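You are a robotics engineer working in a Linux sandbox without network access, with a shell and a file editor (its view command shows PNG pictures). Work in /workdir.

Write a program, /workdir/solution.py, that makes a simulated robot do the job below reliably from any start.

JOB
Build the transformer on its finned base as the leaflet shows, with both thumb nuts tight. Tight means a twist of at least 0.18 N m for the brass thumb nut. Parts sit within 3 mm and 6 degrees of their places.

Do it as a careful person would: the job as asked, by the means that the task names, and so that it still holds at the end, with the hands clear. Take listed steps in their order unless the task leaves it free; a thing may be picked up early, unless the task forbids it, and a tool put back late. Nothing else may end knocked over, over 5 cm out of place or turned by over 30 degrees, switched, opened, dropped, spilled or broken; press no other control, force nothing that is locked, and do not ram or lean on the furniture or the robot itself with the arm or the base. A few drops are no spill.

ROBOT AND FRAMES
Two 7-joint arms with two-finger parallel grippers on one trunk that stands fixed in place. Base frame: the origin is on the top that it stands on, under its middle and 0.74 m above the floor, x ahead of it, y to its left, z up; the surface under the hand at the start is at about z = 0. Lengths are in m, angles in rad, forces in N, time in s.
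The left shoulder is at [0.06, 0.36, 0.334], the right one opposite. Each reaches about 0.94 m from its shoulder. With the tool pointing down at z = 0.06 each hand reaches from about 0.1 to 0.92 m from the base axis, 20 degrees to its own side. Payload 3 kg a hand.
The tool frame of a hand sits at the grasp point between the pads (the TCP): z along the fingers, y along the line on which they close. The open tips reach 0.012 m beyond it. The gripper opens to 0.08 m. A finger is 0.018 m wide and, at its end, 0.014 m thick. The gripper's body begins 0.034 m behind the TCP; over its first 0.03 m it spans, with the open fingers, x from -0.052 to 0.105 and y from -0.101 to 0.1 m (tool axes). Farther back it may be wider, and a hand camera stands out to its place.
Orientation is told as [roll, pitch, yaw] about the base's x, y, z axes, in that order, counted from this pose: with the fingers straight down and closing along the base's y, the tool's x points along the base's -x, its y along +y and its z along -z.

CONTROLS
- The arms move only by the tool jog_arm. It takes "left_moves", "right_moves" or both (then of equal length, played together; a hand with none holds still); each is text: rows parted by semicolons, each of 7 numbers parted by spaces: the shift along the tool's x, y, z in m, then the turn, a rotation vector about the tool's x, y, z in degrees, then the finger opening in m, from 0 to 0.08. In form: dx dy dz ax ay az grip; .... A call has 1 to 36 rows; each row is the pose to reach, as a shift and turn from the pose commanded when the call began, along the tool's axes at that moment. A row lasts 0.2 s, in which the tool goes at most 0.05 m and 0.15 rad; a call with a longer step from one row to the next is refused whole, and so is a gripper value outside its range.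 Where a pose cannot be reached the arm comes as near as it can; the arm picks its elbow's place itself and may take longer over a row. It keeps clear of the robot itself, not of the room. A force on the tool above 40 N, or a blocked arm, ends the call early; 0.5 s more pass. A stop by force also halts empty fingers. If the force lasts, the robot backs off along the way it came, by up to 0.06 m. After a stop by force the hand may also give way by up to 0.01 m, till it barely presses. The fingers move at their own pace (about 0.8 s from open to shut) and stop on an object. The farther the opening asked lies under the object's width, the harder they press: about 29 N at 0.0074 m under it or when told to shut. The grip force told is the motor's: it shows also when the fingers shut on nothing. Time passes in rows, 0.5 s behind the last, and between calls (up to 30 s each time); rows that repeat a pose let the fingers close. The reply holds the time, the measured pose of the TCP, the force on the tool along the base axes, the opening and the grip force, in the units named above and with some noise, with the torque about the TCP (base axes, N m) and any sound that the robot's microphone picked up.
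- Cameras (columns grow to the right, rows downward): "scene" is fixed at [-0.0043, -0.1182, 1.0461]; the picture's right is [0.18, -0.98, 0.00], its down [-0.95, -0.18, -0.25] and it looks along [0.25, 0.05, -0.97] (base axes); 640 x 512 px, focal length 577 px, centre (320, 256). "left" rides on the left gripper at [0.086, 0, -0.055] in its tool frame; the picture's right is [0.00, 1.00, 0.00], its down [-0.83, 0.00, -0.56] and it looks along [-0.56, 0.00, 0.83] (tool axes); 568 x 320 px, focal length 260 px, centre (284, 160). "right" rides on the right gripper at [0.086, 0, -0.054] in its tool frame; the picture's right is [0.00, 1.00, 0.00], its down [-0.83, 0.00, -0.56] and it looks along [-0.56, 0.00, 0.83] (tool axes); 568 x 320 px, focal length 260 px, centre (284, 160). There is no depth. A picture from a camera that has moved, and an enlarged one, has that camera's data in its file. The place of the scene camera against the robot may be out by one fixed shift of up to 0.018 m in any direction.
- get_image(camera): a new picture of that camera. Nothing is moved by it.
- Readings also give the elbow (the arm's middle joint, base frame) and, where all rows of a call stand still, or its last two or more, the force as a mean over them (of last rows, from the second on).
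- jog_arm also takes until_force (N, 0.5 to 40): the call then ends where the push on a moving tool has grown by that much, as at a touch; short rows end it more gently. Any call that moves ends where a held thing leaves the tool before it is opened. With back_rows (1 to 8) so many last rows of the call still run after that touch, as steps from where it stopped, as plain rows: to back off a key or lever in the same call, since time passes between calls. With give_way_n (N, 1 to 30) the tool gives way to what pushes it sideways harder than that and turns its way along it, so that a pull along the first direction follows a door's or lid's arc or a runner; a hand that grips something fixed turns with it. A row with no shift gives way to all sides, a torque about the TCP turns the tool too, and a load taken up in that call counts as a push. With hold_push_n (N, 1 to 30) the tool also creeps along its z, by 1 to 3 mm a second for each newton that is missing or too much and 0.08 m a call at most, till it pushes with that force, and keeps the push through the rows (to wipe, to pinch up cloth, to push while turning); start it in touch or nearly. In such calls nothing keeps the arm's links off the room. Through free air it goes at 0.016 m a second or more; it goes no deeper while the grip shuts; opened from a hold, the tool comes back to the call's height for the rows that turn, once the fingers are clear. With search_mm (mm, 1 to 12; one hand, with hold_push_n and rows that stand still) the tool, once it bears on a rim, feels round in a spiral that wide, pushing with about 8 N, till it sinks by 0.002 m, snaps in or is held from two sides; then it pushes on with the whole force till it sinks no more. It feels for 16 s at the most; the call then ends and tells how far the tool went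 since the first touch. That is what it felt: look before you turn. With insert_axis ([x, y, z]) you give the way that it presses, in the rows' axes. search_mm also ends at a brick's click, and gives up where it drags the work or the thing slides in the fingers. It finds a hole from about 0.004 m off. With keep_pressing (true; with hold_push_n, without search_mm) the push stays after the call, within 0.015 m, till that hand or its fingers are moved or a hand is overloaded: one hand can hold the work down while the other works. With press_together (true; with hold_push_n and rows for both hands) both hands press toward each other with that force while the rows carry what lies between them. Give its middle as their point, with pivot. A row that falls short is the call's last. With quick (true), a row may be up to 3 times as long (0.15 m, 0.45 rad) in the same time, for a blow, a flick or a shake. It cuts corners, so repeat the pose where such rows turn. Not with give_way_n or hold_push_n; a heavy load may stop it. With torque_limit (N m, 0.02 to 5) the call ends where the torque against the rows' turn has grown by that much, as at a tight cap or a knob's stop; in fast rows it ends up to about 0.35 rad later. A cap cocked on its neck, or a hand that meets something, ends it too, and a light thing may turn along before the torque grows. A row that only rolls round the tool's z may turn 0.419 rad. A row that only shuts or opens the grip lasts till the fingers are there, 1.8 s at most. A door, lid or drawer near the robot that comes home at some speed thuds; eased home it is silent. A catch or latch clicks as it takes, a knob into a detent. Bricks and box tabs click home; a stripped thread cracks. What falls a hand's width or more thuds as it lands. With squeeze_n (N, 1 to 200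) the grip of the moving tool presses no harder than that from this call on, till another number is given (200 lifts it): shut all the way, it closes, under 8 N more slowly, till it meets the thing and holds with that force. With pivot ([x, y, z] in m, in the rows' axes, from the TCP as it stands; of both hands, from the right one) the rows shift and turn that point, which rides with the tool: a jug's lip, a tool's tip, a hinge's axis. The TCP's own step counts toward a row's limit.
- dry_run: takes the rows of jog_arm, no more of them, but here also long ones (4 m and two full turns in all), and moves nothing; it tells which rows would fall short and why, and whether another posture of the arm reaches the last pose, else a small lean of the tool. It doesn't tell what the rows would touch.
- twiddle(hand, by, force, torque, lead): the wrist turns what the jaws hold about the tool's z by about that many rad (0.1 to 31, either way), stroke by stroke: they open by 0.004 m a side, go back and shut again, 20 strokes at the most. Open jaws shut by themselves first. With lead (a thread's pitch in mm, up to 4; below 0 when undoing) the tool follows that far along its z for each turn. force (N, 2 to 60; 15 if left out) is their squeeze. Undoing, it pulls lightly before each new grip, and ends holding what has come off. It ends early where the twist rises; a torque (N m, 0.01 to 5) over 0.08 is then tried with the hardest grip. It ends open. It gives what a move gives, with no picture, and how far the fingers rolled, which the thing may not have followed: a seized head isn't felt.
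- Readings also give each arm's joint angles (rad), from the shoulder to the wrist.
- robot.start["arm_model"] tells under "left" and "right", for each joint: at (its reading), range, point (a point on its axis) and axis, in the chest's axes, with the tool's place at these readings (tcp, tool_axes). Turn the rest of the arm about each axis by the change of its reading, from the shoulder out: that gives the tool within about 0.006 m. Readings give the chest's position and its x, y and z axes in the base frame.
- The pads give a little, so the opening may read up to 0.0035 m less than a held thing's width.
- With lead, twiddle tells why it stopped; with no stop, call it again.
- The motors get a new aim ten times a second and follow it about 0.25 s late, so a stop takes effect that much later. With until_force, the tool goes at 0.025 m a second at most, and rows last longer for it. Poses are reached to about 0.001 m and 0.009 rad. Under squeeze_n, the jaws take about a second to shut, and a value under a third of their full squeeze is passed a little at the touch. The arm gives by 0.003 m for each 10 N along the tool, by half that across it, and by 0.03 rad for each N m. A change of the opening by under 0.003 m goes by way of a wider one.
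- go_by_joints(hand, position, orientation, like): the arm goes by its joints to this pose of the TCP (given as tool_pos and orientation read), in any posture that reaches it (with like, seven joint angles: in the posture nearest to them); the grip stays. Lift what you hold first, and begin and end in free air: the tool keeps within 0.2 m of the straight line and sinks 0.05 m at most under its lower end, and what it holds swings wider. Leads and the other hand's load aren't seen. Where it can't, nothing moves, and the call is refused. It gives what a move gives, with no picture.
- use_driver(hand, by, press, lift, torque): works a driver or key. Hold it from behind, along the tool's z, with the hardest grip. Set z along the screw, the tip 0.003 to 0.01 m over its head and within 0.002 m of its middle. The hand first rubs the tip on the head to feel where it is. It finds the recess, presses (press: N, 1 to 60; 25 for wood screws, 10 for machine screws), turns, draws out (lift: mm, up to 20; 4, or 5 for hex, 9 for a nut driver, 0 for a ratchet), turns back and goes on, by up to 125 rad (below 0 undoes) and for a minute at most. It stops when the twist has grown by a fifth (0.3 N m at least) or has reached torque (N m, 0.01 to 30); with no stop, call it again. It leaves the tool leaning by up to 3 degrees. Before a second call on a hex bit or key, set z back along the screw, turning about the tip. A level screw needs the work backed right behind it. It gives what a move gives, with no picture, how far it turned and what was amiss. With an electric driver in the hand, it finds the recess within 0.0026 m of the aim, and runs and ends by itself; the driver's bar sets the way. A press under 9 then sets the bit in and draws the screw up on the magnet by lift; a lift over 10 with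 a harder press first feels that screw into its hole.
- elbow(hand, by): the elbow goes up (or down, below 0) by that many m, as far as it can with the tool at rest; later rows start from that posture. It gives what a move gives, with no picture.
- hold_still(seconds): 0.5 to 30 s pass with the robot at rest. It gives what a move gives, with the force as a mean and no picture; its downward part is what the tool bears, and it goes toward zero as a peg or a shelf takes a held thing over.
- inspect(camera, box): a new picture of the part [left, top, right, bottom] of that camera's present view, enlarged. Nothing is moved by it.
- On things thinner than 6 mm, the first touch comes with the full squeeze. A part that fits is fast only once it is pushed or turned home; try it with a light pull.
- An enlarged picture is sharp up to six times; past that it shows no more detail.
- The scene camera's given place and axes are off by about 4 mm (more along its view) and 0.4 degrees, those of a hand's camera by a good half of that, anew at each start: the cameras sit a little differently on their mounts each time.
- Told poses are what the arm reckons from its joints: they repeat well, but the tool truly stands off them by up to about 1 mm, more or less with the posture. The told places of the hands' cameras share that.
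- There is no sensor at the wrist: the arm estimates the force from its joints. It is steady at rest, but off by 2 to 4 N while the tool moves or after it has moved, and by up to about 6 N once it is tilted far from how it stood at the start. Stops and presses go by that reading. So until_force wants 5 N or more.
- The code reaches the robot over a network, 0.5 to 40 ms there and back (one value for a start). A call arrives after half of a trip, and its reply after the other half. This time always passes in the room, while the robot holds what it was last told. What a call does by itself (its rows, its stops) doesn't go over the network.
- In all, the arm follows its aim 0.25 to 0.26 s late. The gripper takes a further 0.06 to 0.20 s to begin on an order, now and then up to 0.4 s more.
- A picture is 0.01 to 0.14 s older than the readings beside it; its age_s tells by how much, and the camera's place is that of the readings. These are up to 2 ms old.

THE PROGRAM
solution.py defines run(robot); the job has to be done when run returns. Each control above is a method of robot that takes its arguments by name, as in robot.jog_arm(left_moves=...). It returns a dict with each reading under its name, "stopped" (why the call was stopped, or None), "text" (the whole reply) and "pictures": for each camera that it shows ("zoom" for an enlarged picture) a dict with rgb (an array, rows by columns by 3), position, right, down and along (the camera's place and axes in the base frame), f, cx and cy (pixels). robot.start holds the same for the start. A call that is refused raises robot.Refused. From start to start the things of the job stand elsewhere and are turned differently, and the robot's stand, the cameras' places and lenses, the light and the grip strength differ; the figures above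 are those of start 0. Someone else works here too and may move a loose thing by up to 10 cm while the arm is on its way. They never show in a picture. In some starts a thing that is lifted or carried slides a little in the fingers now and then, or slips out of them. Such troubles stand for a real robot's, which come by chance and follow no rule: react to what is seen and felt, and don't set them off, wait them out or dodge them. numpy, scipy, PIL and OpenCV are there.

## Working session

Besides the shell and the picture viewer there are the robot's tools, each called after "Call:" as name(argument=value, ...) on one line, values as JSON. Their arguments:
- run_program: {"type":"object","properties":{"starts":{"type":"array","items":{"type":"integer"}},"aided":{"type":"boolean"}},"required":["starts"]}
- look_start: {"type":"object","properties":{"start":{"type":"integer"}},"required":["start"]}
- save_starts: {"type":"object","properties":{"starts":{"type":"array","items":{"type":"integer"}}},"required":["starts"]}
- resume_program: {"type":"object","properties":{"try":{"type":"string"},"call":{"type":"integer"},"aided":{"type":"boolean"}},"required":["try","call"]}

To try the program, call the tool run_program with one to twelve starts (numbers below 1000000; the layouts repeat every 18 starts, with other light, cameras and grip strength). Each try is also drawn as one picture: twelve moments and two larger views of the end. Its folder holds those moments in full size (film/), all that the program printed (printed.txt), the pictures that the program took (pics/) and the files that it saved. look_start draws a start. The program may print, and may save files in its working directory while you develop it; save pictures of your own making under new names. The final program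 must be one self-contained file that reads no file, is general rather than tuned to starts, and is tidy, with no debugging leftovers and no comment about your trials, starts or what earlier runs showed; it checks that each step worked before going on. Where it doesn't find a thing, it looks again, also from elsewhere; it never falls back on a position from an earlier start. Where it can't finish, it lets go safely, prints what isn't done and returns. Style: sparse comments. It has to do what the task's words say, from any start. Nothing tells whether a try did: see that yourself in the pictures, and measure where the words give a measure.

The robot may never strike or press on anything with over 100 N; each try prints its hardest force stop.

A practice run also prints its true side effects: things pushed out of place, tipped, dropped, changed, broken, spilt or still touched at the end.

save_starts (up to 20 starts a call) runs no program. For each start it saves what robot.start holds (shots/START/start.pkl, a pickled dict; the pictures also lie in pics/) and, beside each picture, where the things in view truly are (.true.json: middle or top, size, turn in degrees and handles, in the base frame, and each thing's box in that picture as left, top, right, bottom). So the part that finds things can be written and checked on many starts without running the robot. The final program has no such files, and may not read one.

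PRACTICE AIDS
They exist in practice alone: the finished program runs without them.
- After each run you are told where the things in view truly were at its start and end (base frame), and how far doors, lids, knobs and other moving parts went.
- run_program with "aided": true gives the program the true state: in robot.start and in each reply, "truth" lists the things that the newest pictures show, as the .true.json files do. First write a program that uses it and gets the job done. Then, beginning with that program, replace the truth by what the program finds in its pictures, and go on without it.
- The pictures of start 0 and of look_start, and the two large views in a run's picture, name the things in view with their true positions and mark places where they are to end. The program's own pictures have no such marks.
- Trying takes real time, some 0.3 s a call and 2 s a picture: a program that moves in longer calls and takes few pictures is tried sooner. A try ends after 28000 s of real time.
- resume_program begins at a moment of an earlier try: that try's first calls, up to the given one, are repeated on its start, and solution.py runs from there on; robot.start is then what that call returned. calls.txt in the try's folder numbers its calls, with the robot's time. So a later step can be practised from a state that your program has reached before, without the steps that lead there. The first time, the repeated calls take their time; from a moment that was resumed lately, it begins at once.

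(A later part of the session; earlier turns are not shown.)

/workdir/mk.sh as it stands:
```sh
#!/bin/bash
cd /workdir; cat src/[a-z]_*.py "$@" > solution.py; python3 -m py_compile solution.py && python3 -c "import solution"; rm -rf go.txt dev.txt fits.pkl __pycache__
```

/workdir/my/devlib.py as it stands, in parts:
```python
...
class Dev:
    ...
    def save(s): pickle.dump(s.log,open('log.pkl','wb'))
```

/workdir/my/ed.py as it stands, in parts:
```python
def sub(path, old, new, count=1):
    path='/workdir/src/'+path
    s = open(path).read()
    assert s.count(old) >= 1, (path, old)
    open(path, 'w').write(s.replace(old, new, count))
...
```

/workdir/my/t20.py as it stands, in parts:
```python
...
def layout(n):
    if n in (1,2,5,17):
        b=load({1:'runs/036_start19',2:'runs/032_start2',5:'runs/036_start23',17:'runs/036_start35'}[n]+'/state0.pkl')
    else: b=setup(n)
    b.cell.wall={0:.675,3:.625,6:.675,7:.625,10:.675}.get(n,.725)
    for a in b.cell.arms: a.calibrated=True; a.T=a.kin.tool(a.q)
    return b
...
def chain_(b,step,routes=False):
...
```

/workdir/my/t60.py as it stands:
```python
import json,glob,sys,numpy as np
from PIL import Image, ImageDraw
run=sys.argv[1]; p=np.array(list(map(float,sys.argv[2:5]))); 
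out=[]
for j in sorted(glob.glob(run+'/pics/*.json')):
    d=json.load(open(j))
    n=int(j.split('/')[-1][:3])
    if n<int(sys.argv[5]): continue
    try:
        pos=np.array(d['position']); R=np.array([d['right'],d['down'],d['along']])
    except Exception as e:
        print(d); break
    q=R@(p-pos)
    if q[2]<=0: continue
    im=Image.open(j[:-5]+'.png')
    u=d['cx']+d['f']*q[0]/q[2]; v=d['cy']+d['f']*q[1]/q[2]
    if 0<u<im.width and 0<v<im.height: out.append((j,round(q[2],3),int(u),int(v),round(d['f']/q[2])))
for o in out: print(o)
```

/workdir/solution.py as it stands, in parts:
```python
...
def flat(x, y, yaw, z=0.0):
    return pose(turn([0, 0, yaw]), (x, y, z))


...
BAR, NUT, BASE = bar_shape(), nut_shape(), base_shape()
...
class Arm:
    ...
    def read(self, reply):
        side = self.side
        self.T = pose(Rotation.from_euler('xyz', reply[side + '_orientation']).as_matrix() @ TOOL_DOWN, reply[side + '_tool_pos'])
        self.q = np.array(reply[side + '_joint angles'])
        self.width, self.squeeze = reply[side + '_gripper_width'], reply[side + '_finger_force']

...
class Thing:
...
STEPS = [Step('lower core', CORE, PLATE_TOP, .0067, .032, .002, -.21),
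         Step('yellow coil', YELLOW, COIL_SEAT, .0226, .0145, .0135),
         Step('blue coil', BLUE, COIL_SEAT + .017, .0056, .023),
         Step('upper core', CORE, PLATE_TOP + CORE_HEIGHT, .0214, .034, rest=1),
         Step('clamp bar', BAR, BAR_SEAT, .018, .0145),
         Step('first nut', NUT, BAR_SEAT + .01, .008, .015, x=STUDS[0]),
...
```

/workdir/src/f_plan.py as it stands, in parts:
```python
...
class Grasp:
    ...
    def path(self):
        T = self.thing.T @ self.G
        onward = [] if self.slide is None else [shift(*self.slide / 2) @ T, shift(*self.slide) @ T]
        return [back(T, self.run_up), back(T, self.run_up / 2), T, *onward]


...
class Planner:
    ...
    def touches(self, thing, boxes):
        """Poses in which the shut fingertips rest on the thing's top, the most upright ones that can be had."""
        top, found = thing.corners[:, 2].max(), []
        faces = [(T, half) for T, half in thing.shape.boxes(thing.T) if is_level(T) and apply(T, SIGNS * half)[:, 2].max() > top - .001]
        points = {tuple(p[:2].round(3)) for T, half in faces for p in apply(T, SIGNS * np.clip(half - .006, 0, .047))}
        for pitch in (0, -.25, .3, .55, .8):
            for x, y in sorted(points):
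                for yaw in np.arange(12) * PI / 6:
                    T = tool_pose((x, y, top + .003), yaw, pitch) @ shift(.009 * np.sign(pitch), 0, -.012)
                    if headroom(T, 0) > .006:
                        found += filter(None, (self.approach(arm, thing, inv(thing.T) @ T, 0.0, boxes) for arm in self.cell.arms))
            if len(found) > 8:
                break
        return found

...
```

```bash
cd /workdir && python3 my/t60.py runs/054_start223 0.609 -0.467 0.013 480 | head -30; cat runs/054_start223/printed.txt; cat src/d_find.py; cat my/dev.py; cat my/p1.py
```

```text
('runs/054_start223/pics/543_right.json', np.float64(0.556), 169, 235, 468)
('runs/054_start223/pics/589_right.json', np.float64(0.556), 170, 235, 467)
('runs/054_start223/pics/594_right.json', np.float64(0.557), 170, 234, 467)
('runs/054_start223/pics/600_right.json', np.float64(0.555), 169, 235, 468)
('runs/054_start223/pics/645_right.json', np.float64(0.555), 168, 235, 468)
('runs/054_start223/pics/650_right.json', np.float64(0.555), 168, 234, 468)
('runs/054_start223/pics/657_right.json', np.float64(0.556), 169, 235, 468)
('runs/054_start223/pics/702_right.json', np.float64(0.555), 168, 235, 468)
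('runs/054_start223/pics/707_right.json', np.float64(0.555), 168, 235, 468)
('runs/054_start223/pics/713_right.json', np.float64(0.555), 169, 235, 468)
('runs/054_start223/pics/759_right.json', np.float64(0.556), 169, 236, 468)
('runs/054_start223/pics/762_right.json', np.float64(0.556), 169, 235, 468)
('runs/054_start223/pics/769_right.json', np.float64(0.555), 168, 235, 468)
('runs/054_start223/pics/814_right.json', np.float64(0.554), 168, 234, 469)
('runs/054_start223/pics/818_right.json', np.float64(0.554), 168, 234, 469)
('runs/054_start223/pics/824_right.json', np.float64(0.555), 168, 235, 468)
('runs/054_start223/pics/870_right.json', np.float64(0.555), 168, 235, 468)
('runs/054_start223/pics/874_right.json', np.float64(0.556), 168, 235, 468)
('runs/054_start223/pics/880_right.json', np.float64(0.555), 168, 234, 468)
('runs/054_start223/pics/925_right.json', np.float64(0.554), 167, 234, 469)
('runs/054_start223/pics/928_right.json', np.float64(0.554), 167, 234, 469)
('runs/054_start223/pics/933_right.json', np.float64(0.555), 168, 236, 468)
('runs/054_start223/pics/979_right.json', np.float64(0.554), 168, 236, 469)
('runs/054_start223/pics/983_right.json', np.float64(0.554), 168, 236, 469)
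('runs/054_start223/pics/989_right.json', np.float64(0.555), 168, 236, 469)
blue coil: no clear way for the right arm
upper core: the core is not where it was
first nut: the right arm was stopped: stopped (right hand): the held thing left the tool; the commanded pose is now the measured one
first nut: the right arm was stopped: stopped in row 8 (right hand): the held thing left the tool; the commanded pose is now the measured one
second nut: no way to take hold of it
second nut: no way to take hold of it
second nut: no way to take hold of it
second nut: no way to take hold of it
second nut: no way to take hold of it
second nut: no way to take hold of it
second nut: no way to take hold of it
second nut: no way to take hold of it
second nut: no way to take hold of it
Stopped because it took too many tries. Not done: tighten the second nut, tighten the first nut, check the clamp.


# ---------------------------------------------------------------- finding things on the table

LEAFLET_WIDTH, LEAFLET_DEPTH, LEAFLET_HEIGHT, LEAFLET_SLOPE = 0.42, 0.193, 0.265, PI / 3
DUCT_DEPTH, DUCT_BOTTOM = 0.03, 0.08


def leaflet_boxes(T):
    """The leaflet's frame has its origin in the middle of its front foot, and x pointing under it."""
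    half, length = LEAFLET_WIDTH / 2, LEAFLET_HEIGHT / np.sin(LEAFLET_SLOPE)
    return [box(T @ spin(y=-LEAFLET_SLOPE), (0, -half, -.004), (length, half, 0)),
            box(T, (0, -half, 0), (LEAFLET_DEPTH, half, .003)),
            box(T, (.14, -half, 0), (LEAFLET_DEPTH, half, .24)), box(T, (.07, -half, 0), (.14, half, .12))]


def draw(mask, view, boxes, origin=0.0, scale=1.0):
    for T, half in boxes:
        uv = (view.project(apply(T, SIGNS * half)) - origin) * scale
        cv2.fillConvexPoly(mask, cv2.convexHull(np.clip(uv * 16, -1e6, 1e6).astype(np.int32)), 1, shift=4)
    return mask


def hidden_mask(view, boxes, balls):
    mask = draw(np.zeros(view.rgb.shape[:2], np.uint8), view, view.screens + list(boxes))
    for centre, radius in zip(*balls):
        if (centre - view.eye) @ view.camera[:3, 2] > radius + .02:
            across = unit(np.cross(centre - view.eye, view.camera[:3, 0]))
            a = np.linspace(0, 2 * PI, 16)[:, None]
            rim = centre + radius * (np.cos(a) * across + np.sin(a) * unit(np.cross(centre - view.eye, across)))
            cv2.fillConvexPoly(mask, cv2.convexHull(np.clip(view.project(rim), -1e5, 1e5).astype(np.int32)), 1)
    return cv2.dilate(mask, np.ones((5, 5))) > 0


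def colour_masks(view):
    """Which pixels differ from the teal table, and in what way."""
    red, green, blue = np.log(view.image + 8).transpose(2, 0, 1)
    teal, cool = green - red, blue - green
    table = (teal > .25) & (cool < .1)
    level, cast, light = (np.median(c[table]) for c in (teal, cool, green)) if table.mean() > .1 else (.6, -.06, 5.0)
    masks = {'blue': cool > cast + .17, 'red': teal < -.5}
    masks['any'] = (teal < .42 * level) | masks['blue'] | (cool < cast - .25)
    masks['yellow'] = (cool < cast - .22) & ~masks['red']
    plain = masks['any'] & (np.abs(cool - cast) < .17) & (teal > -.25)
    masks['grey'] = plain & (green < light + .1)
    masks['brass'] = masks['yellow'] | (plain & (green > light + .2))
    return masks


def sample(view, values, points):
    """The values of a picture at some points of the room; NaN where the view does not show them."""
    values = np.where(view.hidden, np.nan, values).astype(np.float32)
    return cv2.remap(values, view.project(points).astype(np.float32), None, cv2.INTER_LINEAR, borderValue=np.nan)


def find_leaflet(views):
    """Looks for a straight front foot of the leaflet's width, with table before it and beside it."""
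    along = np.linspace(-1, 1, 22)[:, None] * [0, LEAFLET_WIDTH / 2 - .003, 0]
    slope = np.array([np.cos(LEAFLET_SLOPE), 0, np.sin(LEAFLET_SLOPE)])
    beside = [(0, s * (LEAFLET_WIDTH / 2 + d), 0) for s in (-1, 1) for d in (.005, .012, .025)]
    points = np.vstack([along + .007 * slope, along + .03 * slope, along - [.005, 0, 0], along - [.02, 0, 0], beside])
    sign = np.r_[np.ones(44), -np.ones(50)]
    best, score = np.array([.5, .05, 0]), 0
    for span, step in (((.2, .42, .6), (.012, .03, .06)), ((.02, .04, .08), (.004, .008, .016)), ((.005, .01, .02), (.001, .002, .005))):
        grid = np.stack(np.meshgrid(*(b + np.arange(-s, s + d / 2, d) for b, s, d in zip(best, span, step))), -1).reshape(-1, 3)
        c, s = np.cos(grid[:, 2:]), np.sin(grid[:, 2:])
        world = np.stack([grid[:, :1] + c * points[:, 0] - s * points[:, 1], grid[:, 1:2] + s * points[:, 0] + c * points[:, 1],
                          0 * c + points[:, 2]], -1)
        votes = np.nansum([sample(view, 2 * view.colours['any'] - 1, world) for view in views], 0)
        scores = (np.tanh(votes) * sign).mean(1)
        best, score = grid[scores >= scores.max() - .002].mean(0), scores.max()
    return flat(*best) if score > .7 else None


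def find_wall(views, leaflet):
    """How far ahead the back panel stands: where the table is seen to end, and no nearer than the leaflet's back."""
    rear = max(apply(leaflet, (LEAFLET_DEPTH, s * LEAFLET_WIDTH / 2, 0))[0] for s in (-1, 1))
    grid = np.stack(np.meshgrid(rear + np.arange(-.02, .25, .002), np.arange(-.7, .7, .01), [0], indexing='ij'), -1)[:, :, 0]
    votes = 0
    for view in views:
        view.hidden |= hidden_mask(view, leaflet_boxes(leaflet), ((), ()))
        red, green, _ = np.log(view.image + 8).transpose(2, 0, 1)
        for d in np.array([(.004, 0, 0), (.02, 0, 0)]):
            fall = sample(view, green - red, grid - d) - sample(view, green - red, grid + d)
            votes = votes + np.nansum(np.clip(fall * 5 - .5, 0, 1), 1)
    return grid[np.argmax(votes > .85 * votes.max()), 0, 0] + .003 if votes.max() > 40 else rear + DUCT_DEPTH / 2


def spots(view, shape, explained):
    """Where blobs of the part's colour and of about its size lie on the table."""
    mask = (view.colours[shape.colour] & ~view.hidden & ~explained).astype(np.uint8)
    _, _, stats, centres = cv2.connectedComponentsWithStats(cv2.morphologyEx(mask, cv2.MORPH_OPEN, np.ones((2, 2))))
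    found = []
    for area, centre in zip(stats[1:, 4], centres[1:]):
        point = view.ground(centre, min(shape.size[2], .03))
        ratio = area / view.pixels_per_m(point) ** 2 / (shape.size[0] * shape.size[1])
        if .2 < ratio < 5 and -.15 < point[0] < .75 and abs(point[1]) < .7:
            found.append((abs(np.log(ratio)), point))
    return [point for _, point in sorted(found, key=lambda f: f[0])]


def is_level(T):
    return np.abs(T[2, :3]).max() > .997


def lying(T):
    """How far a part that lies at rest may be from a guess."""
    return play((.01, .01, .001), (.003, .003, .15), T) if is_level(T) else play((.01, .01, .004), .15, T)


def level(shape, T):
    """The pose set quite level, if it nearly is."""
    axis = T[:3, np.argmax(np.abs(T[2, :3]))]
    return nudge(T, np.r_[0, 0, 0, righting(axis * np.sign(axis[2])) @ T[:3, :3]], shape.middle) if is_level(T) else T


def silhouettes(view, shape, rest, spot, riders):
    """The poses near a spot whose outlines best cover the part's colour, with how well they do."""
    paint = np.where(view.colours[shape.colour], 1, np.where(view.colours['any'], .2, -1)) * ~view.hidden
    extent = np.linalg.norm(shape.size)
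    scale = min(1.5, 44 / (extent * view.pixels_per_m(spot)))
    origin = view.project(spot)
    paint = cv2.GaussianBlur(paint.astype(np.float32), (0, 0), .4 / scale)
    window = cv2.warpAffine(paint, np.c_[np.eye(2) * scale, 56 - origin * scale], (113, 113))
    found = []
    for yaw in [0] if shape.round and abs(rest[2, 2]) > .99 else np.arange(0, 2 * PI, PI / 24):
        boxes = moved(flat(*spot[:2], yaw) @ rest, [*shape.painted, *riders])
        mask = draw(np.zeros((81, 81), np.uint8), view, boxes, origin - 40 / scale, scale)
        _, cover, _, corner = cv2.minMaxLoc(cv2.matchTemplate(window, mask.astype(np.float32), cv2.TM_CCORR))
        x, y, _ = view.ground(origin + (np.array(corner) - 16) / scale, spot[2])
        found.append((cover, cover / max(mask.sum(), 1), flat(x, y, yaw) @ rest))
    return sorted(found, key=lambda f: -f[0])


def nearest_turn(shape, T, other):
    """Of the poses that look the same, the one that is turned most like another."""
    return min((T @ S for S in shape.symmetries), key=lambda P: np.linalg.norm(rotvec(inv(P) @ other)))


def same_pose(shape, A, B, distance, angle):
    if np.linalg.norm(apply(A, shape.middle) - apply(B, shape.middle)) > distance:
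        return False
    if shape.round:
        return A[:3, 2] @ B[:3, 2] > np.cos(angle)
    return np.linalg.norm(rotvec(inv(nearest_turn(shape, A, B)) @ B)) < angle


def recognise(view, shape, spot, screens=(), riders=()):
    """The pose in which the part best explains the picture round a spot, or None."""
    best, most = None, 0
    guesses = [silhouettes(view, shape, rest, spot, riders) for rest in shape.rests]
    widest = max(g[0][0] for g in guesses)
    for ranked in guesses:
        tried = []
        for cover, filled, T in ranked[:12]:
            if cover < .8 * widest or filled < .4 or len(tried) > 1 or any(same_pose(shape, T, other, .01, .5) for other in tried):
                continue
            tried.append(T)
            T, share, _ = fit([view], shape, T, lying(T), screens, max(.004, shape.size.max() / 20), riders)
            cells = view.edges(shape, T, screens)[1] / view.pixels_per_m(spot) / .003
            aloft = (T - shape.grounded(T))[2, 3]
            merit = len(np.unique(cells.round(), axis=0)) * (share - .4) * cover / (1 + (aloft / .008) ** 2)
            if merit > most and share > .6:
                best, most = T, merit
    return best


# ======== development harness
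import pickle as _pk, os as _os, time as _time, sys as _sys
import warnings as _w; _w.simplefilter('ignore')
np.set_printoptions(precision=2, suppress=True, linewidth=200)
_GO = open('go.txt', 'w'); _LOG = open('dev.txt', 'w'); _N = [0]; _CALLS = [0]; _NOW = [0]; _CELL = [None]
def _p(*a):
    print('[%d %.0fs]' % (_CALLS[0], _NOW[0]), *a, file=_LOG); _LOG.flush()
def _show(T): return '[%.1f %.1f %.1f|%.1f %.1f %.1f]' % (*T[:3, 3] * 1e3, *np.degrees(Rotation.from_matrix(T[:3, :3]).as_euler('xyz')))
def _overlay(v, shape, T, screens, tag):
    im = v.rgb[:, :, ::-1].copy()
    p, uv, n, vg = v.edges(shape, T, screens)
    if len(p):
        vg = vg * v.pixels_per_m(T[:3, 3]); off, st = v.find_edges(uv, n, 3 + vg); off = np.maximum(abs(off) - vg, 0)
        for (a, b), o, s in zip(uv, off, st): cv2.circle(im, (int(a * 16), int(b * 16)), 12, (255, 0, 255) if abs(o) < 1 and s > 4.5 else (0, 0, 255), -1, cv2.LINE_AA, 4)
    cv2.putText(im, '%d %s' % (_N[0], tag), (4, 14), 0, .45, (0, 255, 255), 1)
    cv2.imwrite('ov_%03d.jpg' % _N[0], im, [1, 88])
_fit = fit; _FITS = open('fits.pkl', 'wb')
_view = Arm.view
def _view2(self, *a):
    v = _view(self, *a); v.call = _CALLS[0]; return v
Arm.view = _view2
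_jog = Arm.jog
def _jog2(self, target, *a, **k):
    self._target = target
    return _jog(self, target, *a, **k)
Arm.jog = _jog2
def fit(views, shape, T, spread, screens=(), *a, **k):
    r = _fit(views, shape, T, spread, screens, *a, **k)
    who = _sys._getframe(1).f_code.co_name
    if who != 'recognise':
        _N[0] += 1
        _p('  fit#%d' % _N[0], who, shape.name, 'share %.2f' % r[1], 'n', len(views[-1].edges(shape, r[0], screens)[0]), 'd', _show(inv(T) @ r[0]), ('mount ' + _show(r[2])) if len(views) > 1 else '')
        _overlay(views[-1], shape, r[0], screens, who + ' ' + shape.name)
        _pk.dump(dict(n=_N[0], who=who, shape=shape.name, T=T, spread=spread, screens=screens, a=a, k=k, r=r, views=[(cv2.imencode('.png', v.rgb)[1], v.f, v.centre, v.holder, v.camera, v.screens) for v in views]), _FITS); _FITS.flush()
    return r
_rec = recognise
def recognise(view, shape, spot, *a, **k):
    T = _rec(view, shape, spot, *a, **k); _N[0] += 1
    _p('  recognise#%d' % _N[0], shape.name, spot.round(3) * 1e3, None if T is None else _show(T))
    _overlay(view, shape, shift(z=9) if T is None else T, (), 'rec ' + shape.name)
    v = view
    _pk.dump(dict(n=_N[0], who='recognise', shape=shape.name, spot=spot, a=a, k=k, r=T, hidden=cv2.imencode('.png', v.hidden.astype(np.uint8))[1], views=[(cv2.imencode('.png', v.rgb)[1], v.f, v.centre, v.holder, v.camera, v.screens)]), _FITS); _FITS.flush()
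    return T
_act = Arm.act
def _act2(self, control, **k):
    try: r = _act(self, control, **k)
    except Exception as e:
        _p(self.side, control, 'REFUSED', e, 'q', self.q, 'like', np.array(k.get('like', 0)), 'from', _show(self.T), 'to', np.array(k.get('position', 0)) * 1e3, np.degrees(k.get('orientation', 0))); raise
    _NOW[0] = r['time']
    if control == 'go_by_joints': print('GO', self.side, *np.round(k['like'], 2), '|', *np.round(self.q - k['like'], 2), file=_GO); _GO.flush()
    extra = {a: b for a, b in k.items() if not a.endswith('_moves') and a not in ('hand', 'position', 'orientation', 'like')}
    if 'roll' == _sys._getframe(1).f_code.co_name and ';' not in k[self.side + '_moves'] and not r['stopped'] and 'crack' not in r['text']: return r
    if control != 'go_by_joints' or r['stopped'] or np.abs(self.q - k['like']).max() > .2:
        _p(self.side, control, _sys._getframe(3).f_code.co_name + '<' + _sys._getframe(4).f_code.co_name, extra or '', 'p', (self.T[:3, 3] * 1e3).round(1), ('err ' + _show(shift(*-self._target[:3, 3]) @ self.T @ inv(pose(self._target[:3, :3])))) if control == 'jog_arm' and hasattr(self, '_target') else '', 'w %.1f' % (self.width * 1e3), 'ff', r[self.side + '_finger_force'], 'F', np.array(r[self.side + '_force']), 'q', self.q, (r['stopped'] or '')[:110], 'SHORT' if 'out of reach' in r['text'] else '')
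    if control not in ('jog_arm', 'go_by_joints', 'twiddle') or (r['stopped'] and 'until_force' not in k) or 'out of reach' in r['text'] or 'ound' in r['text'].replace('round', '') or 'crack' in r['text']: _p('TEXT', ' | '.join(l for l in r['text'].split('\n') if not l.startswith(('left_', 'right_', 'chest'))))
    return r
Arm.act = _act2
def _trace(cls, name, after=None):
    f = getattr(cls, name)
    def g(self, *a, **k):
        t = _time.process_time()
        _p('>>', name, *[getattr(x, 'name', getattr(x, 'side', '')) for x in a])
        try: r = f(self, *a, **k)
        except Trouble as e:
            _p('!!', name, e); raise
        if after: _p('<<', name, after(self, r, *a), 'cpu %.1f' % (_time.process_time() - t))
        return r
    setattr(cls, name, g)
_trace(Planner, 'plan', lambda s, r, *a: r and (r.arm.side, _show(r.thing.T), 'tool', _show(r.thing.T @ r.G @ pose(TOOL_DOWN)), r.run_up, float(round(r.merit, 2)), 'least', s.least_ease, r.slide, None if r.place is None else (_show(r.place.thing.T), 'tool', _show(r.place.thing.T @ r.G @ pose(TOOL_DOWN)))))
_trace(Cell, 'explore', lambda s, r, *a: 'wall %.4f' % s.wall)
_trace(Cell, 'calibrate', lambda s, r, arm: _show(inv(arm.nominal_mount) @ arm.mount) + ' base ' + _show(s.base.T))
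for _n in ('reach_for', 'drag', 'pick', 'insert', 'lay_down', 'verify', 'run_down', 'wring', 'recover', 'hand_at', 'retake', 'find_on_base'):
    if hasattr(Builder, _n): _trace(Builder, _n)
_press = Arm.press
def _press2(self, *a, **k):
    self._target = self.T
    return _press(self, *a, **k)
Arm.press = _press2
class _Counting:
    def __init__(self, robot): self._r = robot
    def __getattr__(self, n):
        v = getattr(self._r, n)
        if n in ('start', 'Refused'): return v
        def f(**k):
            r = v(**k)
            _CALLS[0] += 1
            return r
        return f
def _save_state(b, name):
    c = b.cell
    ix = list(STOCK)
    _pk.dump(dict(call=_CALLS[0], leaflet=c.leaflet, wall=c.wall, heading=c.heading, things=[(ix.index(t.shape), t.T) for t in c.things], built=[(STEPS.index(k), t.T) for k, t in c.built.items()],
                  arms=[(a.mount, a.calibrated, a.grip, None if a.load is None else ix.index(a.load.shape), a.in_hand) for a in c.arms],
                  start={k: v for k, v in c.robot.start.items() if k != 'truth'}), open(name + '.pkl', 'wb'))
    _p('STATE', name, _CALLS[0])
def _load_state(robot, path):
    s = _pk.load(open(path, 'rb')); ix = list(STOCK)
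    class R(_Counting):
        start = {**s['start'], **{k: v for k, v in robot.start.items() if k != 'pictures'}}
    b = Builder(R(robot)); c = b.cell; _CALLS[0] = s['call']
    c.leaflet = s['leaflet']; c.wall = s.get('wall', .625); c.heading = s.get('heading', c.heading); c.things = [Thing(ix[i], T) for i, T in s['things']]; c.built = {STEPS[i]: Thing(STEPS[i].shape, T) for i, T in s['built']}
    for a, (m, cal, g, l, ih) in zip(c.arms, s['arms']):
        a.mount, a.calibrated, a.grip, a.load, a.in_hand = m, cal, g, None if l is None else Thing(ix[l], EYE), ih
    return b
import threading as _th
def _dog():
    t0 = _time.time()
    while True:
        _time.sleep(5)
        if _time.process_time() > 1500 or _time.time() - t0 > 6000:
            print('WATCHDOG', file=_LOG); _LOG.flush(); _os._exit(3)
_th.Thread(target=_dog, daemon=True).start()

def _truth(b, side='left'):
    r = b.cell.robot.get_image(camera=side)
    return ' '.join('%s %s %.1f' % (t['name'][-4:], np.round(np.array(t['centre']) * 1e3, 1), t['yaw']) for t in r.get('truth', []) if 'nut' in t['name'] or 'base' in t['name'] or 'bar' in t['name'])
_carry = Builder.carry_out; _K = [0]
def _carry2(self, step, finish):
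    _save_state(self, 'state%d' % _K[0]); _K[0] += 1
    return _carry(self, step, finish)
Builder.carry_out = _carry2
_run = run
def run(robot):
    _run(_Counting(robot))
```

```bash
cd /workdir && cat src/c_mot.py; cat my/t20.py
```

```text
# ---------------------------------------------------------------- motion

OPEN = 0.08
PARK = np.array([-1.3, -0.3, 0.0, 2.05, 0.0, 1.6, 0.0])
EASY = np.array([0.0, 0.0, 0.0, 2.1, 0.0, 1.0, -0.8])
TRAVEL_GAP, TRAVEL_HEIGHT, TRAVEL_FOLD, STRETCHED, LEAST_WRIST_BEND = 0.025, 0.125, 2.8, 0.6, 0.2
HOP = np.array([.8, .8, .8, .8, 1, 1, 2])
NOTHING = np.zeros((0, 4))


class Arm:
    """One arm with its gripper and camera. The cell tells it what stands in the room."""

    def __init__(self, cell, side):
        self.cell, self.side = cell, side
        self.kin = Kinematics(cell.robot.start, side)
        self.nominal_mount = pose(Rotation.from_matrix(CAMERA_AXES).as_matrix(), CAMERA_AT)
        self.mount, self.calibrated = self.nominal_mount, False
        self.grip, self.load, self.in_hand = OPEN, None, None
        self.random, self.unreached = np.random.default_rng(1), []
        self.read(cell.robot.start)

    @property
    def other(self):
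        return next(arm for arm in self.cell.arms if arm is not self)

    @property
    def busy(self):
        return np.abs(self.q - PARK)[1:].max() > .3

    def read(self, reply):
        side = self.side
        self.T = pose(Rotation.from_euler('xyz', reply[side + '_orientation']).as_matrix() @ TOOL_DOWN, reply[side + '_tool_pos'])
        self.q = np.array(reply[side + '_joint angles'])
        self.width, self.squeeze = reply[side + '_gripper_width'], reply[side + '_finger_force']

    def act(self, control, **arguments):
        reply = getattr(self.cell.robot, control)(**arguments)
        for arm in self.cell.arms:
            arm.read(reply)
        return reply

    # ---- clearance

    def carried(self):
        load = NOTHING if self.load is None else self.load.shape.balls(self.in_hand)
        return np.vstack([hand_balls(self.width), load])

    def bulk(self, q=None):
        centres, radii = self.kin.balls(self.q if q is None else q, self.carried())
        return centres[0], radii

    def gaps(self, q, boxes, carried, other):
        """For rows of joint angles: the distance to the things in the room, the height, and the spare distance to the robot."""
        centres, radii = self.kin.balls(q, carried)
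        first = np.searchsorted(ARM_LINK, 2)
        outer, r = centres[:, first:], radii[first:]
        return np.c_[(box_distance(outer, boxes) - r).min(1), (outer[..., 2] - r).min(1), body_gap(centres, radii, other)]

    def postures(self, poses, boxes):
        """Clear postures at the first pose from which the arm can jog through the others, with their ease."""
        other = self.other.bulk(self.other.parking(poses[-1]))
        start = q = ease = None
        for T in poses:
            found = self.kin.postures(T)
            if q is not None and len(found):
                *tilt, roll = rotvec(inv(last) @ T)
                apart = np.abs(found[None] - self.kin.rolled(q, roll)[:, None]).max(2)
                near = apart.min(1) < .15 + 4 * np.linalg.norm(T[:3, 3] - last[:3, 3]) + 1.5 * np.linalg.norm(tilt) + .3 * abs(roll)
                found, start, ease = found[apart.argmin(1)[near]], start[near], ease[near]
            if not len(found):
                return np.zeros((0, 7)), np.zeros(0)
            centres, radii = self.kin.balls(found, hand_balls(.05))
            links = slice(np.searchsorted(ARM_LINK, 2), len(ARM_LINK))
            room = np.minimum(box_distance(centres[:, links], boxes), centres[:, links, 2]) - radii[links]
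            spare = np.minimum(body_gap(centres, radii, other), room.min(1) - .02)
            here = np.min([spare / .025, self.kin.slack(found) / .3, (found[:, 3] - STRETCHED) / .5], 0).clip(max=1)
            here *= .1 if any(alike(T, missed, .3) for missed in self.unreached) else 1
            fold = TRAVEL_FOLD if q is None else np.where(np.abs(found[:, 2]) < .8, 2.92, 2.82)
            here[(found[:, 3] > fold) | (found[:, 5] < LEAST_WRIST_BEND)] = -1
            start, ease = (found, here) if q is None else (start, np.minimum(ease, here))
            q, start, ease, last = found[ease > 0], start[ease > 0], ease[ease > 0], T
            if not len(q):
                break
        return start, ease

    def posture(self, poses):
        q, ease = self.postures(poses, self.cell.obstacles())
        if not len(q):
            return None
        return q[np.argmax(ease - .06 * np.linalg.norm(q - EASY, axis=1) - .06 * np.linalg.norm(q - self.q, axis=1))]

    def roll_room(self):
        """How far back and ahead the open hand can roll."""
        q = self.kin.rolled(self.q, np.arange(-58, 59)[:, None] * .1)
        gaps = self.gaps(q, self.cell.furniture(), hand_balls(.04), self.other.bulk())[:, ::2] - [.012, 0]
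        gaps -= np.minimum(gaps.max(0) - .002, 0)
        slack = np.minimum(q - self.kin.low, self.kin.high - q)[:, 6]
        spare = np.minimum(gaps.min(1), (slack - .2) * .05)
        room = []
        for way in (-1, 1):
            passable = np.cumprod(spare[58::way] > min(spare[58], 0) - .003)
            room.append(way * .1 * max(np.flatnonzero(passable * spare[58::way] > 0), default=0))
        return room

    # ---- long moves, by the joints

    def route(self, goal):
        """Joint angles that lead round everything to a goal, if possible with room to spare."""
        path = self.search(goal, .02, 300) or self.search(goal, .01, 1500)
        if not path:
            self.unreached.append(self.kin.tool(goal))
            raise Trouble(f'no clear way for the {self.side} arm')
        return path

    def search(self, goal, spare, rounds):
        """Grows a tree of free moves from each end till the two meet."""
        boxes, carried, other = self.cell.obstacles(), self.carried(), self.other.bulk()
        ends, wanted = np.array([self.q, goal]), np.array([TRAVEL_GAP, TRAVEL_HEIGHT, spare])
        lacking, tips = np.minimum(self.gaps(ends, boxes, carried, other) - wanted, 0), self.kin.frames(ends)[1][:, -1]

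        def free_share(a, b):
            q = np.linspace(a, b, int(np.abs(b - a).max() / .04) + 3)
            near = np.clip(1.8 - np.linalg.norm(self.kin.frames(q)[1][:, -1:] - tips, axis=2) / .15, 0, 1)
            least = wanted + (near[..., None] * lacking).min(1) - .002
            return np.cumprod((self.gaps(q, boxes, carried, other) >= least).all(1)).mean()

        if free_share(*ends) == 1:
            return [goal]
        low, high = self.kin.low + .12, self.kin.high - .12
        low[3], high[3], low[5] = STRETCHED + .1, TRAVEL_FOLD - .05, LEAST_WRIST_BEND + .1
        trees = [[[end]] for end in ends]
        for k in range(rounds):
            centre = self.q + np.clip(self.random.uniform(-.5, 1.5), 0, 1) * (goal - self.q)
            target = np.clip(centre + self.random.normal(0, self.random.uniform(.2, min(.6 + k / 200, 1.6)), 7), low, high)
            for tree in trees[::(-1) ** k]:
                path = tree[np.argmin(np.linalg.norm(np.array([path[-1] for path in tree]) - target, axis=1))]
                share = free_share(path[-1], target)
                if share < 1:
                    target = path[-1] + .7 * share * (target - path[-1])
                    if np.abs(target - path[-1]).max() < .08:
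                        break
                tree.append(path + [target])
            else:
                if share == 1:
                    return self.pull_taut(trees[0][-1] + trees[1][-1][-2::-1], free_share)[1:]
        return None

    def pull_taut(self, path, free_share):
        for _ in range(25 * (len(path) - 2)):
            i = self.random.integers(1, len(path) - 1)
            a, b = path[i - 1], path[i + 1]
            q = path[i] + self.random.uniform(0, 1, 7) ** 2 * ((a + b) / 2 - path[i])
            if len(path) > 3 and free_share(a, b) == 1:
                del path[i]
            elif free_share(a, q) == 1 and free_share(q, b) == 1:
                path[i] = q
        return path

    def travel(self, goal):
        """Follows a route in short hops, and plans anew if the arm takes another posture on the way."""
        for _ in range(3):
            nodes = [self.q, *self.route(goal)]
            stops = [q for a, b in zip(nodes, nodes[1:]) for q in np.linspace(a, b, int(np.max(np.abs(b - a) / HOP)) + 2)[1:]]
            for q in stops[:-1]:
                self.hop(q)
                if np.abs(self.q - q).max() > .35:
                    break
            else:
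                return self.hop(goal)
        raise Trouble(f'the {self.side} arm strays from its way')

    def hop(self, q):
        T = self.kin.tool(q)
        angles = Rotation.from_matrix(T[:3, :3] @ TOOL_DOWN).as_euler('xyz')
        try:
            self.expect_free(self.act('go_by_joints', hand=self.side, position=T[:3, 3].tolist(),
                                      orientation=angles.tolist(), like=q.tolist()))
        except self.cell.robot.Refused:
            for between in np.linspace(self.q, q, 4)[1:]:
                self.move(self.kin.tool(between), .045, .02)

    def parking(self, T):
        """The posture that leaves the other hand the most room at a pose: the shoulder is narrowest from behind."""
        x, y, _ = min(apply(T, [(0, 0, 0), (0, 0, -HAND_LENGTH)]) - self.kin.shoulder, key=lambda v: np.hypot(*v[:2]))
        if np.hypot(x, y) < .33:
            return np.r_[np.clip(np.arctan2(self.kin.mirror * y, x) - PI, -2.7, PARK[0]), PARK[1:]]
        return PARK if self.busy else self.q

    def park(self, q=PARK):
        if np.abs(self.q - q).max() > .15:
            self.travel(q)

    def go(self, poses):
        """Goes to the first pose, in a posture that suits the others too."""
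        q = self.posture(poses)
        if q is None:
            raise Trouble(f'a pose is beyond the {self.side} arm')
        self.other.park(self.other.parking(poses[-1]))
        self.travel(q)

    def gets_to(self, T):
        try:
            self.go([T])
        except Trouble:
            return False
        return True

    # ---- short moves, in straight lines

    def rows(self, target, pace):
        change = inv(self.T) @ target
        step = np.r_[change[:3, 3], rotvec(change)]
        count = int(np.clip(np.ceil(max(np.linalg.norm(step[:3]) / pace, np.linalg.norm(step[3:]) / .13)), 1, 35))
        step[3:] = np.degrees(step[3:])
        return '; '.join(' '.join('%.5f' % v for v in (*step * min(k / count, 1), self.grip)) for k in range(1, count + 2))

    def jog(self, target, pace=.03, **options):
        return self.act('jog_arm', **{self.side + '_moves': self.rows(target, pace)}, **options)

    def move(self, target, pace=.03, tolerance=.003):
        for _ in range(2):
            self.expect_free(self.jog(target, pace))
            if np.linalg.norm(self.T[:3, 3] - target[:3, 3]) < tolerance:
                return
        self.unreached.append(target)
        raise Trouble(f'the {self.side} arm fell short')

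    def feel_to(self, target):
        """Goes gently to a pose; a touch at the very end is only the table, and the hand eases off it."""
        touched = self.jog(target, .004, until_force=8)['stopped']
        if np.linalg.norm(self.T[:3, 3] - target[:3, 3]) > .0035:
            raise Trouble(f'the {self.side} hand did not get there')
        if touched:
            self.jog(shift(z=.0015) @ self.T)

    def roll(self, angle, advance=0.0):
        """Turns the hand about its own axis and advances it along that; tells the twist against the turn."""
        shares = np.linspace(0, 1, int(abs(angle) / .4) + 2)[1:]
        rows = ['0 0 %.5f 0 0 %.3f %.5f' % (advance * s, np.degrees(angle) * s, self.grip) for s in shares]
        reply = self.act('jog_arm', **{self.side + '_moves': '; '.join(rows)})
        self.expect_free(reply)
        return -self.T[:3, 2] @ reply[self.side + '_wrist_torque']

    def press(self, force, rows, **options):
        still = '; '.join(['0 0 0 0 0 0 %.5f' % self.grip] * rows)
        return self.act('jog_arm', **{self.side + '_moves': still}, hold_push_n=force, **options)

    def expect_free(self, reply):
        if reply['stopped']:
            raise Trouble(f'the {self.side} arm was stopped: {reply["stopped"]}')

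    def set_grip(self, opening, **options):
        self.grip = float(np.clip(opening, 0, OPEN))
        return self.jog(self.T, **options)

    # ---- the camera

    def view(self, points=None):
        """A picture from this hand, enlarged round some points if any are given."""
        width, height, f = self.cell.lens[self.side]
        zoom = 1
        if points is not None:
            q = apply(inv(self.T @ self.mount), points)
            uv = np.clip(f * q[:, :2] / np.maximum(q[:, 2:], .01) + [width / 2, height / 2], 0, [width, height])
            zoom = np.clip(np.min([width, height] / (np.ptp(uv, axis=0) + 4)), 1, 6)
        if zoom < 1.15:
            picture = self.cell.robot.get_image(camera=self.side)['pictures'][self.side]
        else:
            half = np.array([width, height]) / zoom / 2
            middle = np.clip((uv.min(0) + uv.max(0)) / 2, half, [width, height] - half)
            corners = [int(round(v)) for v in (*(middle - half), *(middle + half))]
            picture = self.cell.robot.inspect(camera=self.side, box=corners)['pictures']['zoom']
        axes = np.c_[picture['right'], picture['down'], picture['along']] @ self.nominal_mount[:3, :3].T
        holder = pose(Rotation.from_matrix(axes).as_matrix(), self.T[:3, 3])
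        return View(picture, holder, self.mount, finger_boxes(holder, self.width))
exec(open('my/t14.py').read().split("if __name__")[0])
import glob
t5=open('my/t5.py').read(); exec(t5[t5.index('def setup'):t5.index('def chain')])
def layout(n):
    if n in (1,2,5,17):
        b=load({1:'runs/036_start19',2:'runs/032_start2',5:'runs/036_start23',17:'runs/036_start35'}[n]+'/state0.pkl')
    else: b=setup(n)
    b.cell.wall={0:.675,3:.625,6:.675,7:.625,10:.675}.get(n,.725)
    for a in b.cell.arms: a.calibrated=True; a.T=a.kin.tool(a.q)
    return b
def goto(arm,poses):
    q=arm.posture(poses)
    if q is None: raise Trouble('beyond')
    o=arm.other; pq=o.parking(poses[-1])
    if np.abs(o.q-pq).max()>.15: o.route(pq); o.q=pq
    n=len(arm.route(q)); arm.q=q; return n
def chain_(b,step,routes=False):
    s=''
    for _ in range(7):
        g=b.planner.plan(step); p=b.planner
        if g is None: raise Trouble('no way')
        s+=g.arm.side[0]+'%.1f'%g.merit+('' if p.least_ease>.3 else '!%.2f'%p.least_ease)
        if routes:
            p.tried.append((g.arm,g.thing.T@g.G))
            try: s+='/%d'%goto(g.arm,g.path())
            except Trouble: s+='/NOROUTE '; continue
            if g.slide is None: p.tried.clear()
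        if g.slide is not None:
            s+='(%s %s by %s)'%("drag",show(g.thing.T@g.G@pose(TOOL_DOWN)),g.slide[:2].round(2)); g.thing.T=shift(*g.slide)@g.thing.T; continue
        pl=g.place
        if pl is None:
            seat,e=p.best_seat(g.arm,step,inv(step.grasp)); s+='' if e>.5 else '~%.2f'%e
            if routes:
                b.cell.things.remove(g.thing); g.arm.load=g.thing; g.arm.in_hand=inv(g.G)
                try: s+='/%d'%goto(g.arm,p.seat_path(step,seat,inv(step.grasp)))
                finally: g.arm.load=None; b.cell.things.append(g.thing)
            return g.thing,s
        s+='(%s -> %s)'%(show(g.thing.T@g.G@pose(TOOL_DOWN)),show(pl.thing.T@g.G@pose(TOOL_DOWN))) if step is not STEPS[0] and step is not STEPS[3] or abs((g.thing.T@g.G)[2,2])>.9 else '(turn)'
        g.thing.T=pl.rest
    raise Trouble('loop '+s)
def whole(b,routes=False):
    c=b.cell; out=[]; t=time.time()
    for step in STEPS:
        try:
            if not c.known(step.shape): out.append('-'); continue
            th,s=chain_(b,step,routes)
            c.things.remove(th); c.built[step]=Thing(step.shape,step.seat); out.append(s)
        except Trouble as e: out.append('FAIL(%s: %s)'%(step.name,e))
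    return ' | '.join(out)+' %.0fs'%(time.time()-t)
def one(i): return '%d: '%i+whole(layout(i),True)
if __name__=='__main__':
    from multiprocessing import Pool
    with Pool(2) as p:
        for o in p.imap(one,[int(a) for a in sys.argv[1:]] or range(18)): print(o,flush=True)
```

```bash
cd /workdir && ls runs/054_start223/pics | grep png | awk -F_ '$1>=500 && $1<=560' | tr '\n' ' '; python3 - <<'EOF'
from PIL import Image
import glob
fs=['543_right','544_zoom','545_zoom','546_zoom']
ims=[]
import os
for f in fs:
    p='/workdir/runs/054_start223/pics/%s.png'%f
    if os.path.exists(p): ims.append(Image.open(p).convert('RGB').resize((568,320)))
W=Image.new('RGB',(1136,640))
for i,im in enumerate(ims): W.paste(im,((i%2)*568,(i//2)*320))
W.save('/workdir/pics/v223.png')
EOF
```

```text
501_zoom.png 508_zoom.png 514_zoom.png 520_zoom.png 527_zoom.png 533_zoom.png 541_right.png 543_right.png 544_zoom.png 545_zoom.png 546_zoom.png 553_left.png 555_left.png 560_right.png 
```

View /workdir/pics/v223.png

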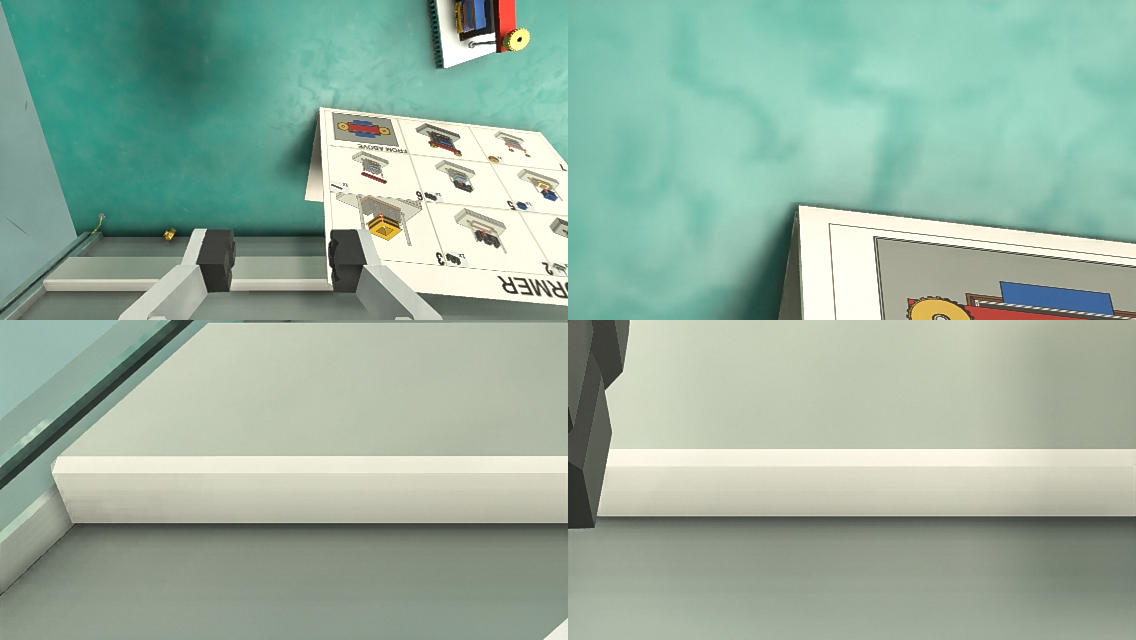

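```bash
cd /workdir && cat my/ed.py && cp -r src src_old9 && cp solution.py my/final_054.py && cat > my/t61.py <<'EOF'
_s=open('my/t20.py').read(); exec(_s[:_s.rindex('if __name__')])
def case(n,x,y,yaw,rest):
    b=layout(n); c=b.cell
    for st in STEPS[:6]:
        c.built[st]=Thing(st.shape,st.seat)
    c.things=[t for t in c.things if t.shape is BASE]
    c.things.append(Thing(NUT,flat(c.wall-x,y,yaw)@NUT.rests[rest]))
    t=time.time()
    try: s=chain_(b,STEPS[6],True)[1]
    except Trouble as e: s='FAIL %s'%e
    return '%d d%.3f y%.2f yaw%.1f rest%d: %s %.0fs'%(n,x,y,yaw,rest,s,time.time()-t)
def one(a): return case(*a)
if __name__=='__main__':
    from multiprocessing import Pool
    cases=[(7,.016,-.467,.8,2),(7,.014,-.35,1.57,2),(7,.014,-.35,0,3),(7,.014,-.4,0,0),(7,.025,-.4,0,0),(7,.04,-.4,0,0),(7,.06,-.4,0,0),(7,.03,-.4,.3,2),(7,.05,-.4,.3,2),(4,.016,-.4,.8,2),(4,.016,.45,.8,2),(4,.03,-.4,0,1),(4,.05,-.4,0,1),(0,.016,-.4,2.,2)]
    with Pool(2) as p:
        for o in p.imap(one,cases): print(o,flush=True)
EOF
nproc; OMP_NUM_THREADS=1 timeout 500 python3 my/t61.py
```

```text
def sub(path, old, new, count=1):
    path='/workdir/src/'+path
    s = open(path).read()
    assert s.count(old) >= 1, (path, old)
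    open(path, 'w').write(s.replace(old, new, count))
def between(path, a, b, new):
    path='/workdir/src/'+path
    s = open(path).read()
    i = s.index(a); j = s.index(b, i) if b else len(s)
    open(path, 'w').write(s[:i] + new + s[j:])
A,B,C,D,E,P,G='a_kin.py b_vis.py c_mot.py d_find.py e_cell.py f_plan.py g_job.py'.split()
2
7 d0.016 y-0.47 yaw0.8 rest2: FAIL no way 1s
7 d0.014 y-0.35 yaw1.6 rest2: FAIL no way 1s
7 d0.014 y-0.35 yaw0.0 rest3: FAIL no way 1s
7 d0.014 y-0.40 yaw0.0 rest0: FAIL no way 2s
7 d0.025 y-0.40 yaw0.0 rest0: FAIL no way 2s
7 d0.040 y-0.40 yaw0.0 rest0: FAIL no way 2s
7 d0.060 y-0.40 yaw0.0 rest0: r1.2/2([560 -400 17|-0 -26 -0] -> [480 -305 17|0 -26 90])r3.5/3/3 6s
7 d0.030 y-0.40 yaw0.3 rest2: FAIL no way 1s
7 d0.050 y-0.40 yaw0.3 rest2: r0.8/3([570 -401 31|-0 -34 17] -> [435 -301 31|-0 -34 17])r1.4/2([441 -305 17|-0 -26 107] -> [439 -353 17|0 50 -118])r3.5/1/2 6s
4 d0.016 y-0.40 yaw0.8 rest2: FAIL no way 1s
4 d0.016 y0.45 yaw0.8 rest2: FAIL no way 1s
4 d0.030 y-0.40 yaw0.0 rest1: FAIL no way 5s
4 d0.050 y-0.40 yaw0.0 rest1: FAIL no way 5s
0 d0.016 y-0.40 yaw2.0 rest2: FAIL no way 1s
```

```bash
cd /workdir && python3 - <<'EOF'
exec(open('my/ed.py').read())
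sub(P,"for pitch in (0, -.25, .3, .55, .8):","for pitch in (0, -.25, .3, .55, .8, -.45, -.6, 1, 1.15, 1.3):")
EOF
./mk.sh; OMP_NUM_THREADS=1 timeout 500 python3 my/t61.py; head -5 my/t14.py
```

```text
7 d0.016 y-0.47 yaw0.8 rest2: FAIL no way 1s
7 d0.014 y-0.35 yaw1.6 rest2: FAIL no way 1s
7 d0.014 y-0.35 yaw0.0 rest3: FAIL no way 1s
7 d0.014 y-0.40 yaw0.0 rest0: FAIL no way 3s
7 d0.025 y-0.40 yaw0.0 rest0: FAIL no way 3s
7 d0.040 y-0.40 yaw0.0 rest0: FAIL no way 3s
7 d0.060 y-0.40 yaw0.0 rest0: r1.2/2([560 -400 17|-0 -26 -0] -> [480 -305 17|0 -26 90])r3.5/3/3 7s
7 d0.030 y-0.40 yaw0.3 rest2: FAIL no way 1s
7 d0.050 y-0.40 yaw0.3 rest2: r0.8/3([570 -401 31|-0 -34 17] -> [435 -301 31|-0 -34 17])r1.4/2([441 -305 17|-0 -26 107] -> [439 -353 17|0 50 -118])r3.5/1/2 7s
4 d0.016 y-0.40 yaw0.8 rest2: FAIL no way 1s
4 d0.016 y0.45 yaw0.8 rest2: FAIL no way 1s
4 d0.030 y-0.40 yaw0.0 rest1: FAIL no way 5s
4 d0.050 y-0.40 yaw0.0 rest1: r1.5!0.15/1(drag [669 -397 33|0 57 150] by [-0.12  0.05])r1.0/2([555 -355 17|0 -26 90] -> [360 58 21|0 56 90])r1.3/2([360 45 16|0 -14 90] -> [360 1 17|0 50 90])l3.3/1/2 14s
0 d0.016 y-0.40 yaw2.0 rest2: FAIL no way 1s
import pickle,sys,json,time,os
exec(''.join(open('src/'+f).read() for f in sorted(os.listdir('src'))))
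np.set_printoptions(precision=3,suppress=True,linewidth=220)
def show(T): return '[%.0f %.0f %.0f|%.0f %.0f %.0f]' % (*T[:3, 3] * 1e3, *np.degrees(Rotation.from_matrix(T[:3, :3]).as_euler('xyz')))
def load(path):
```

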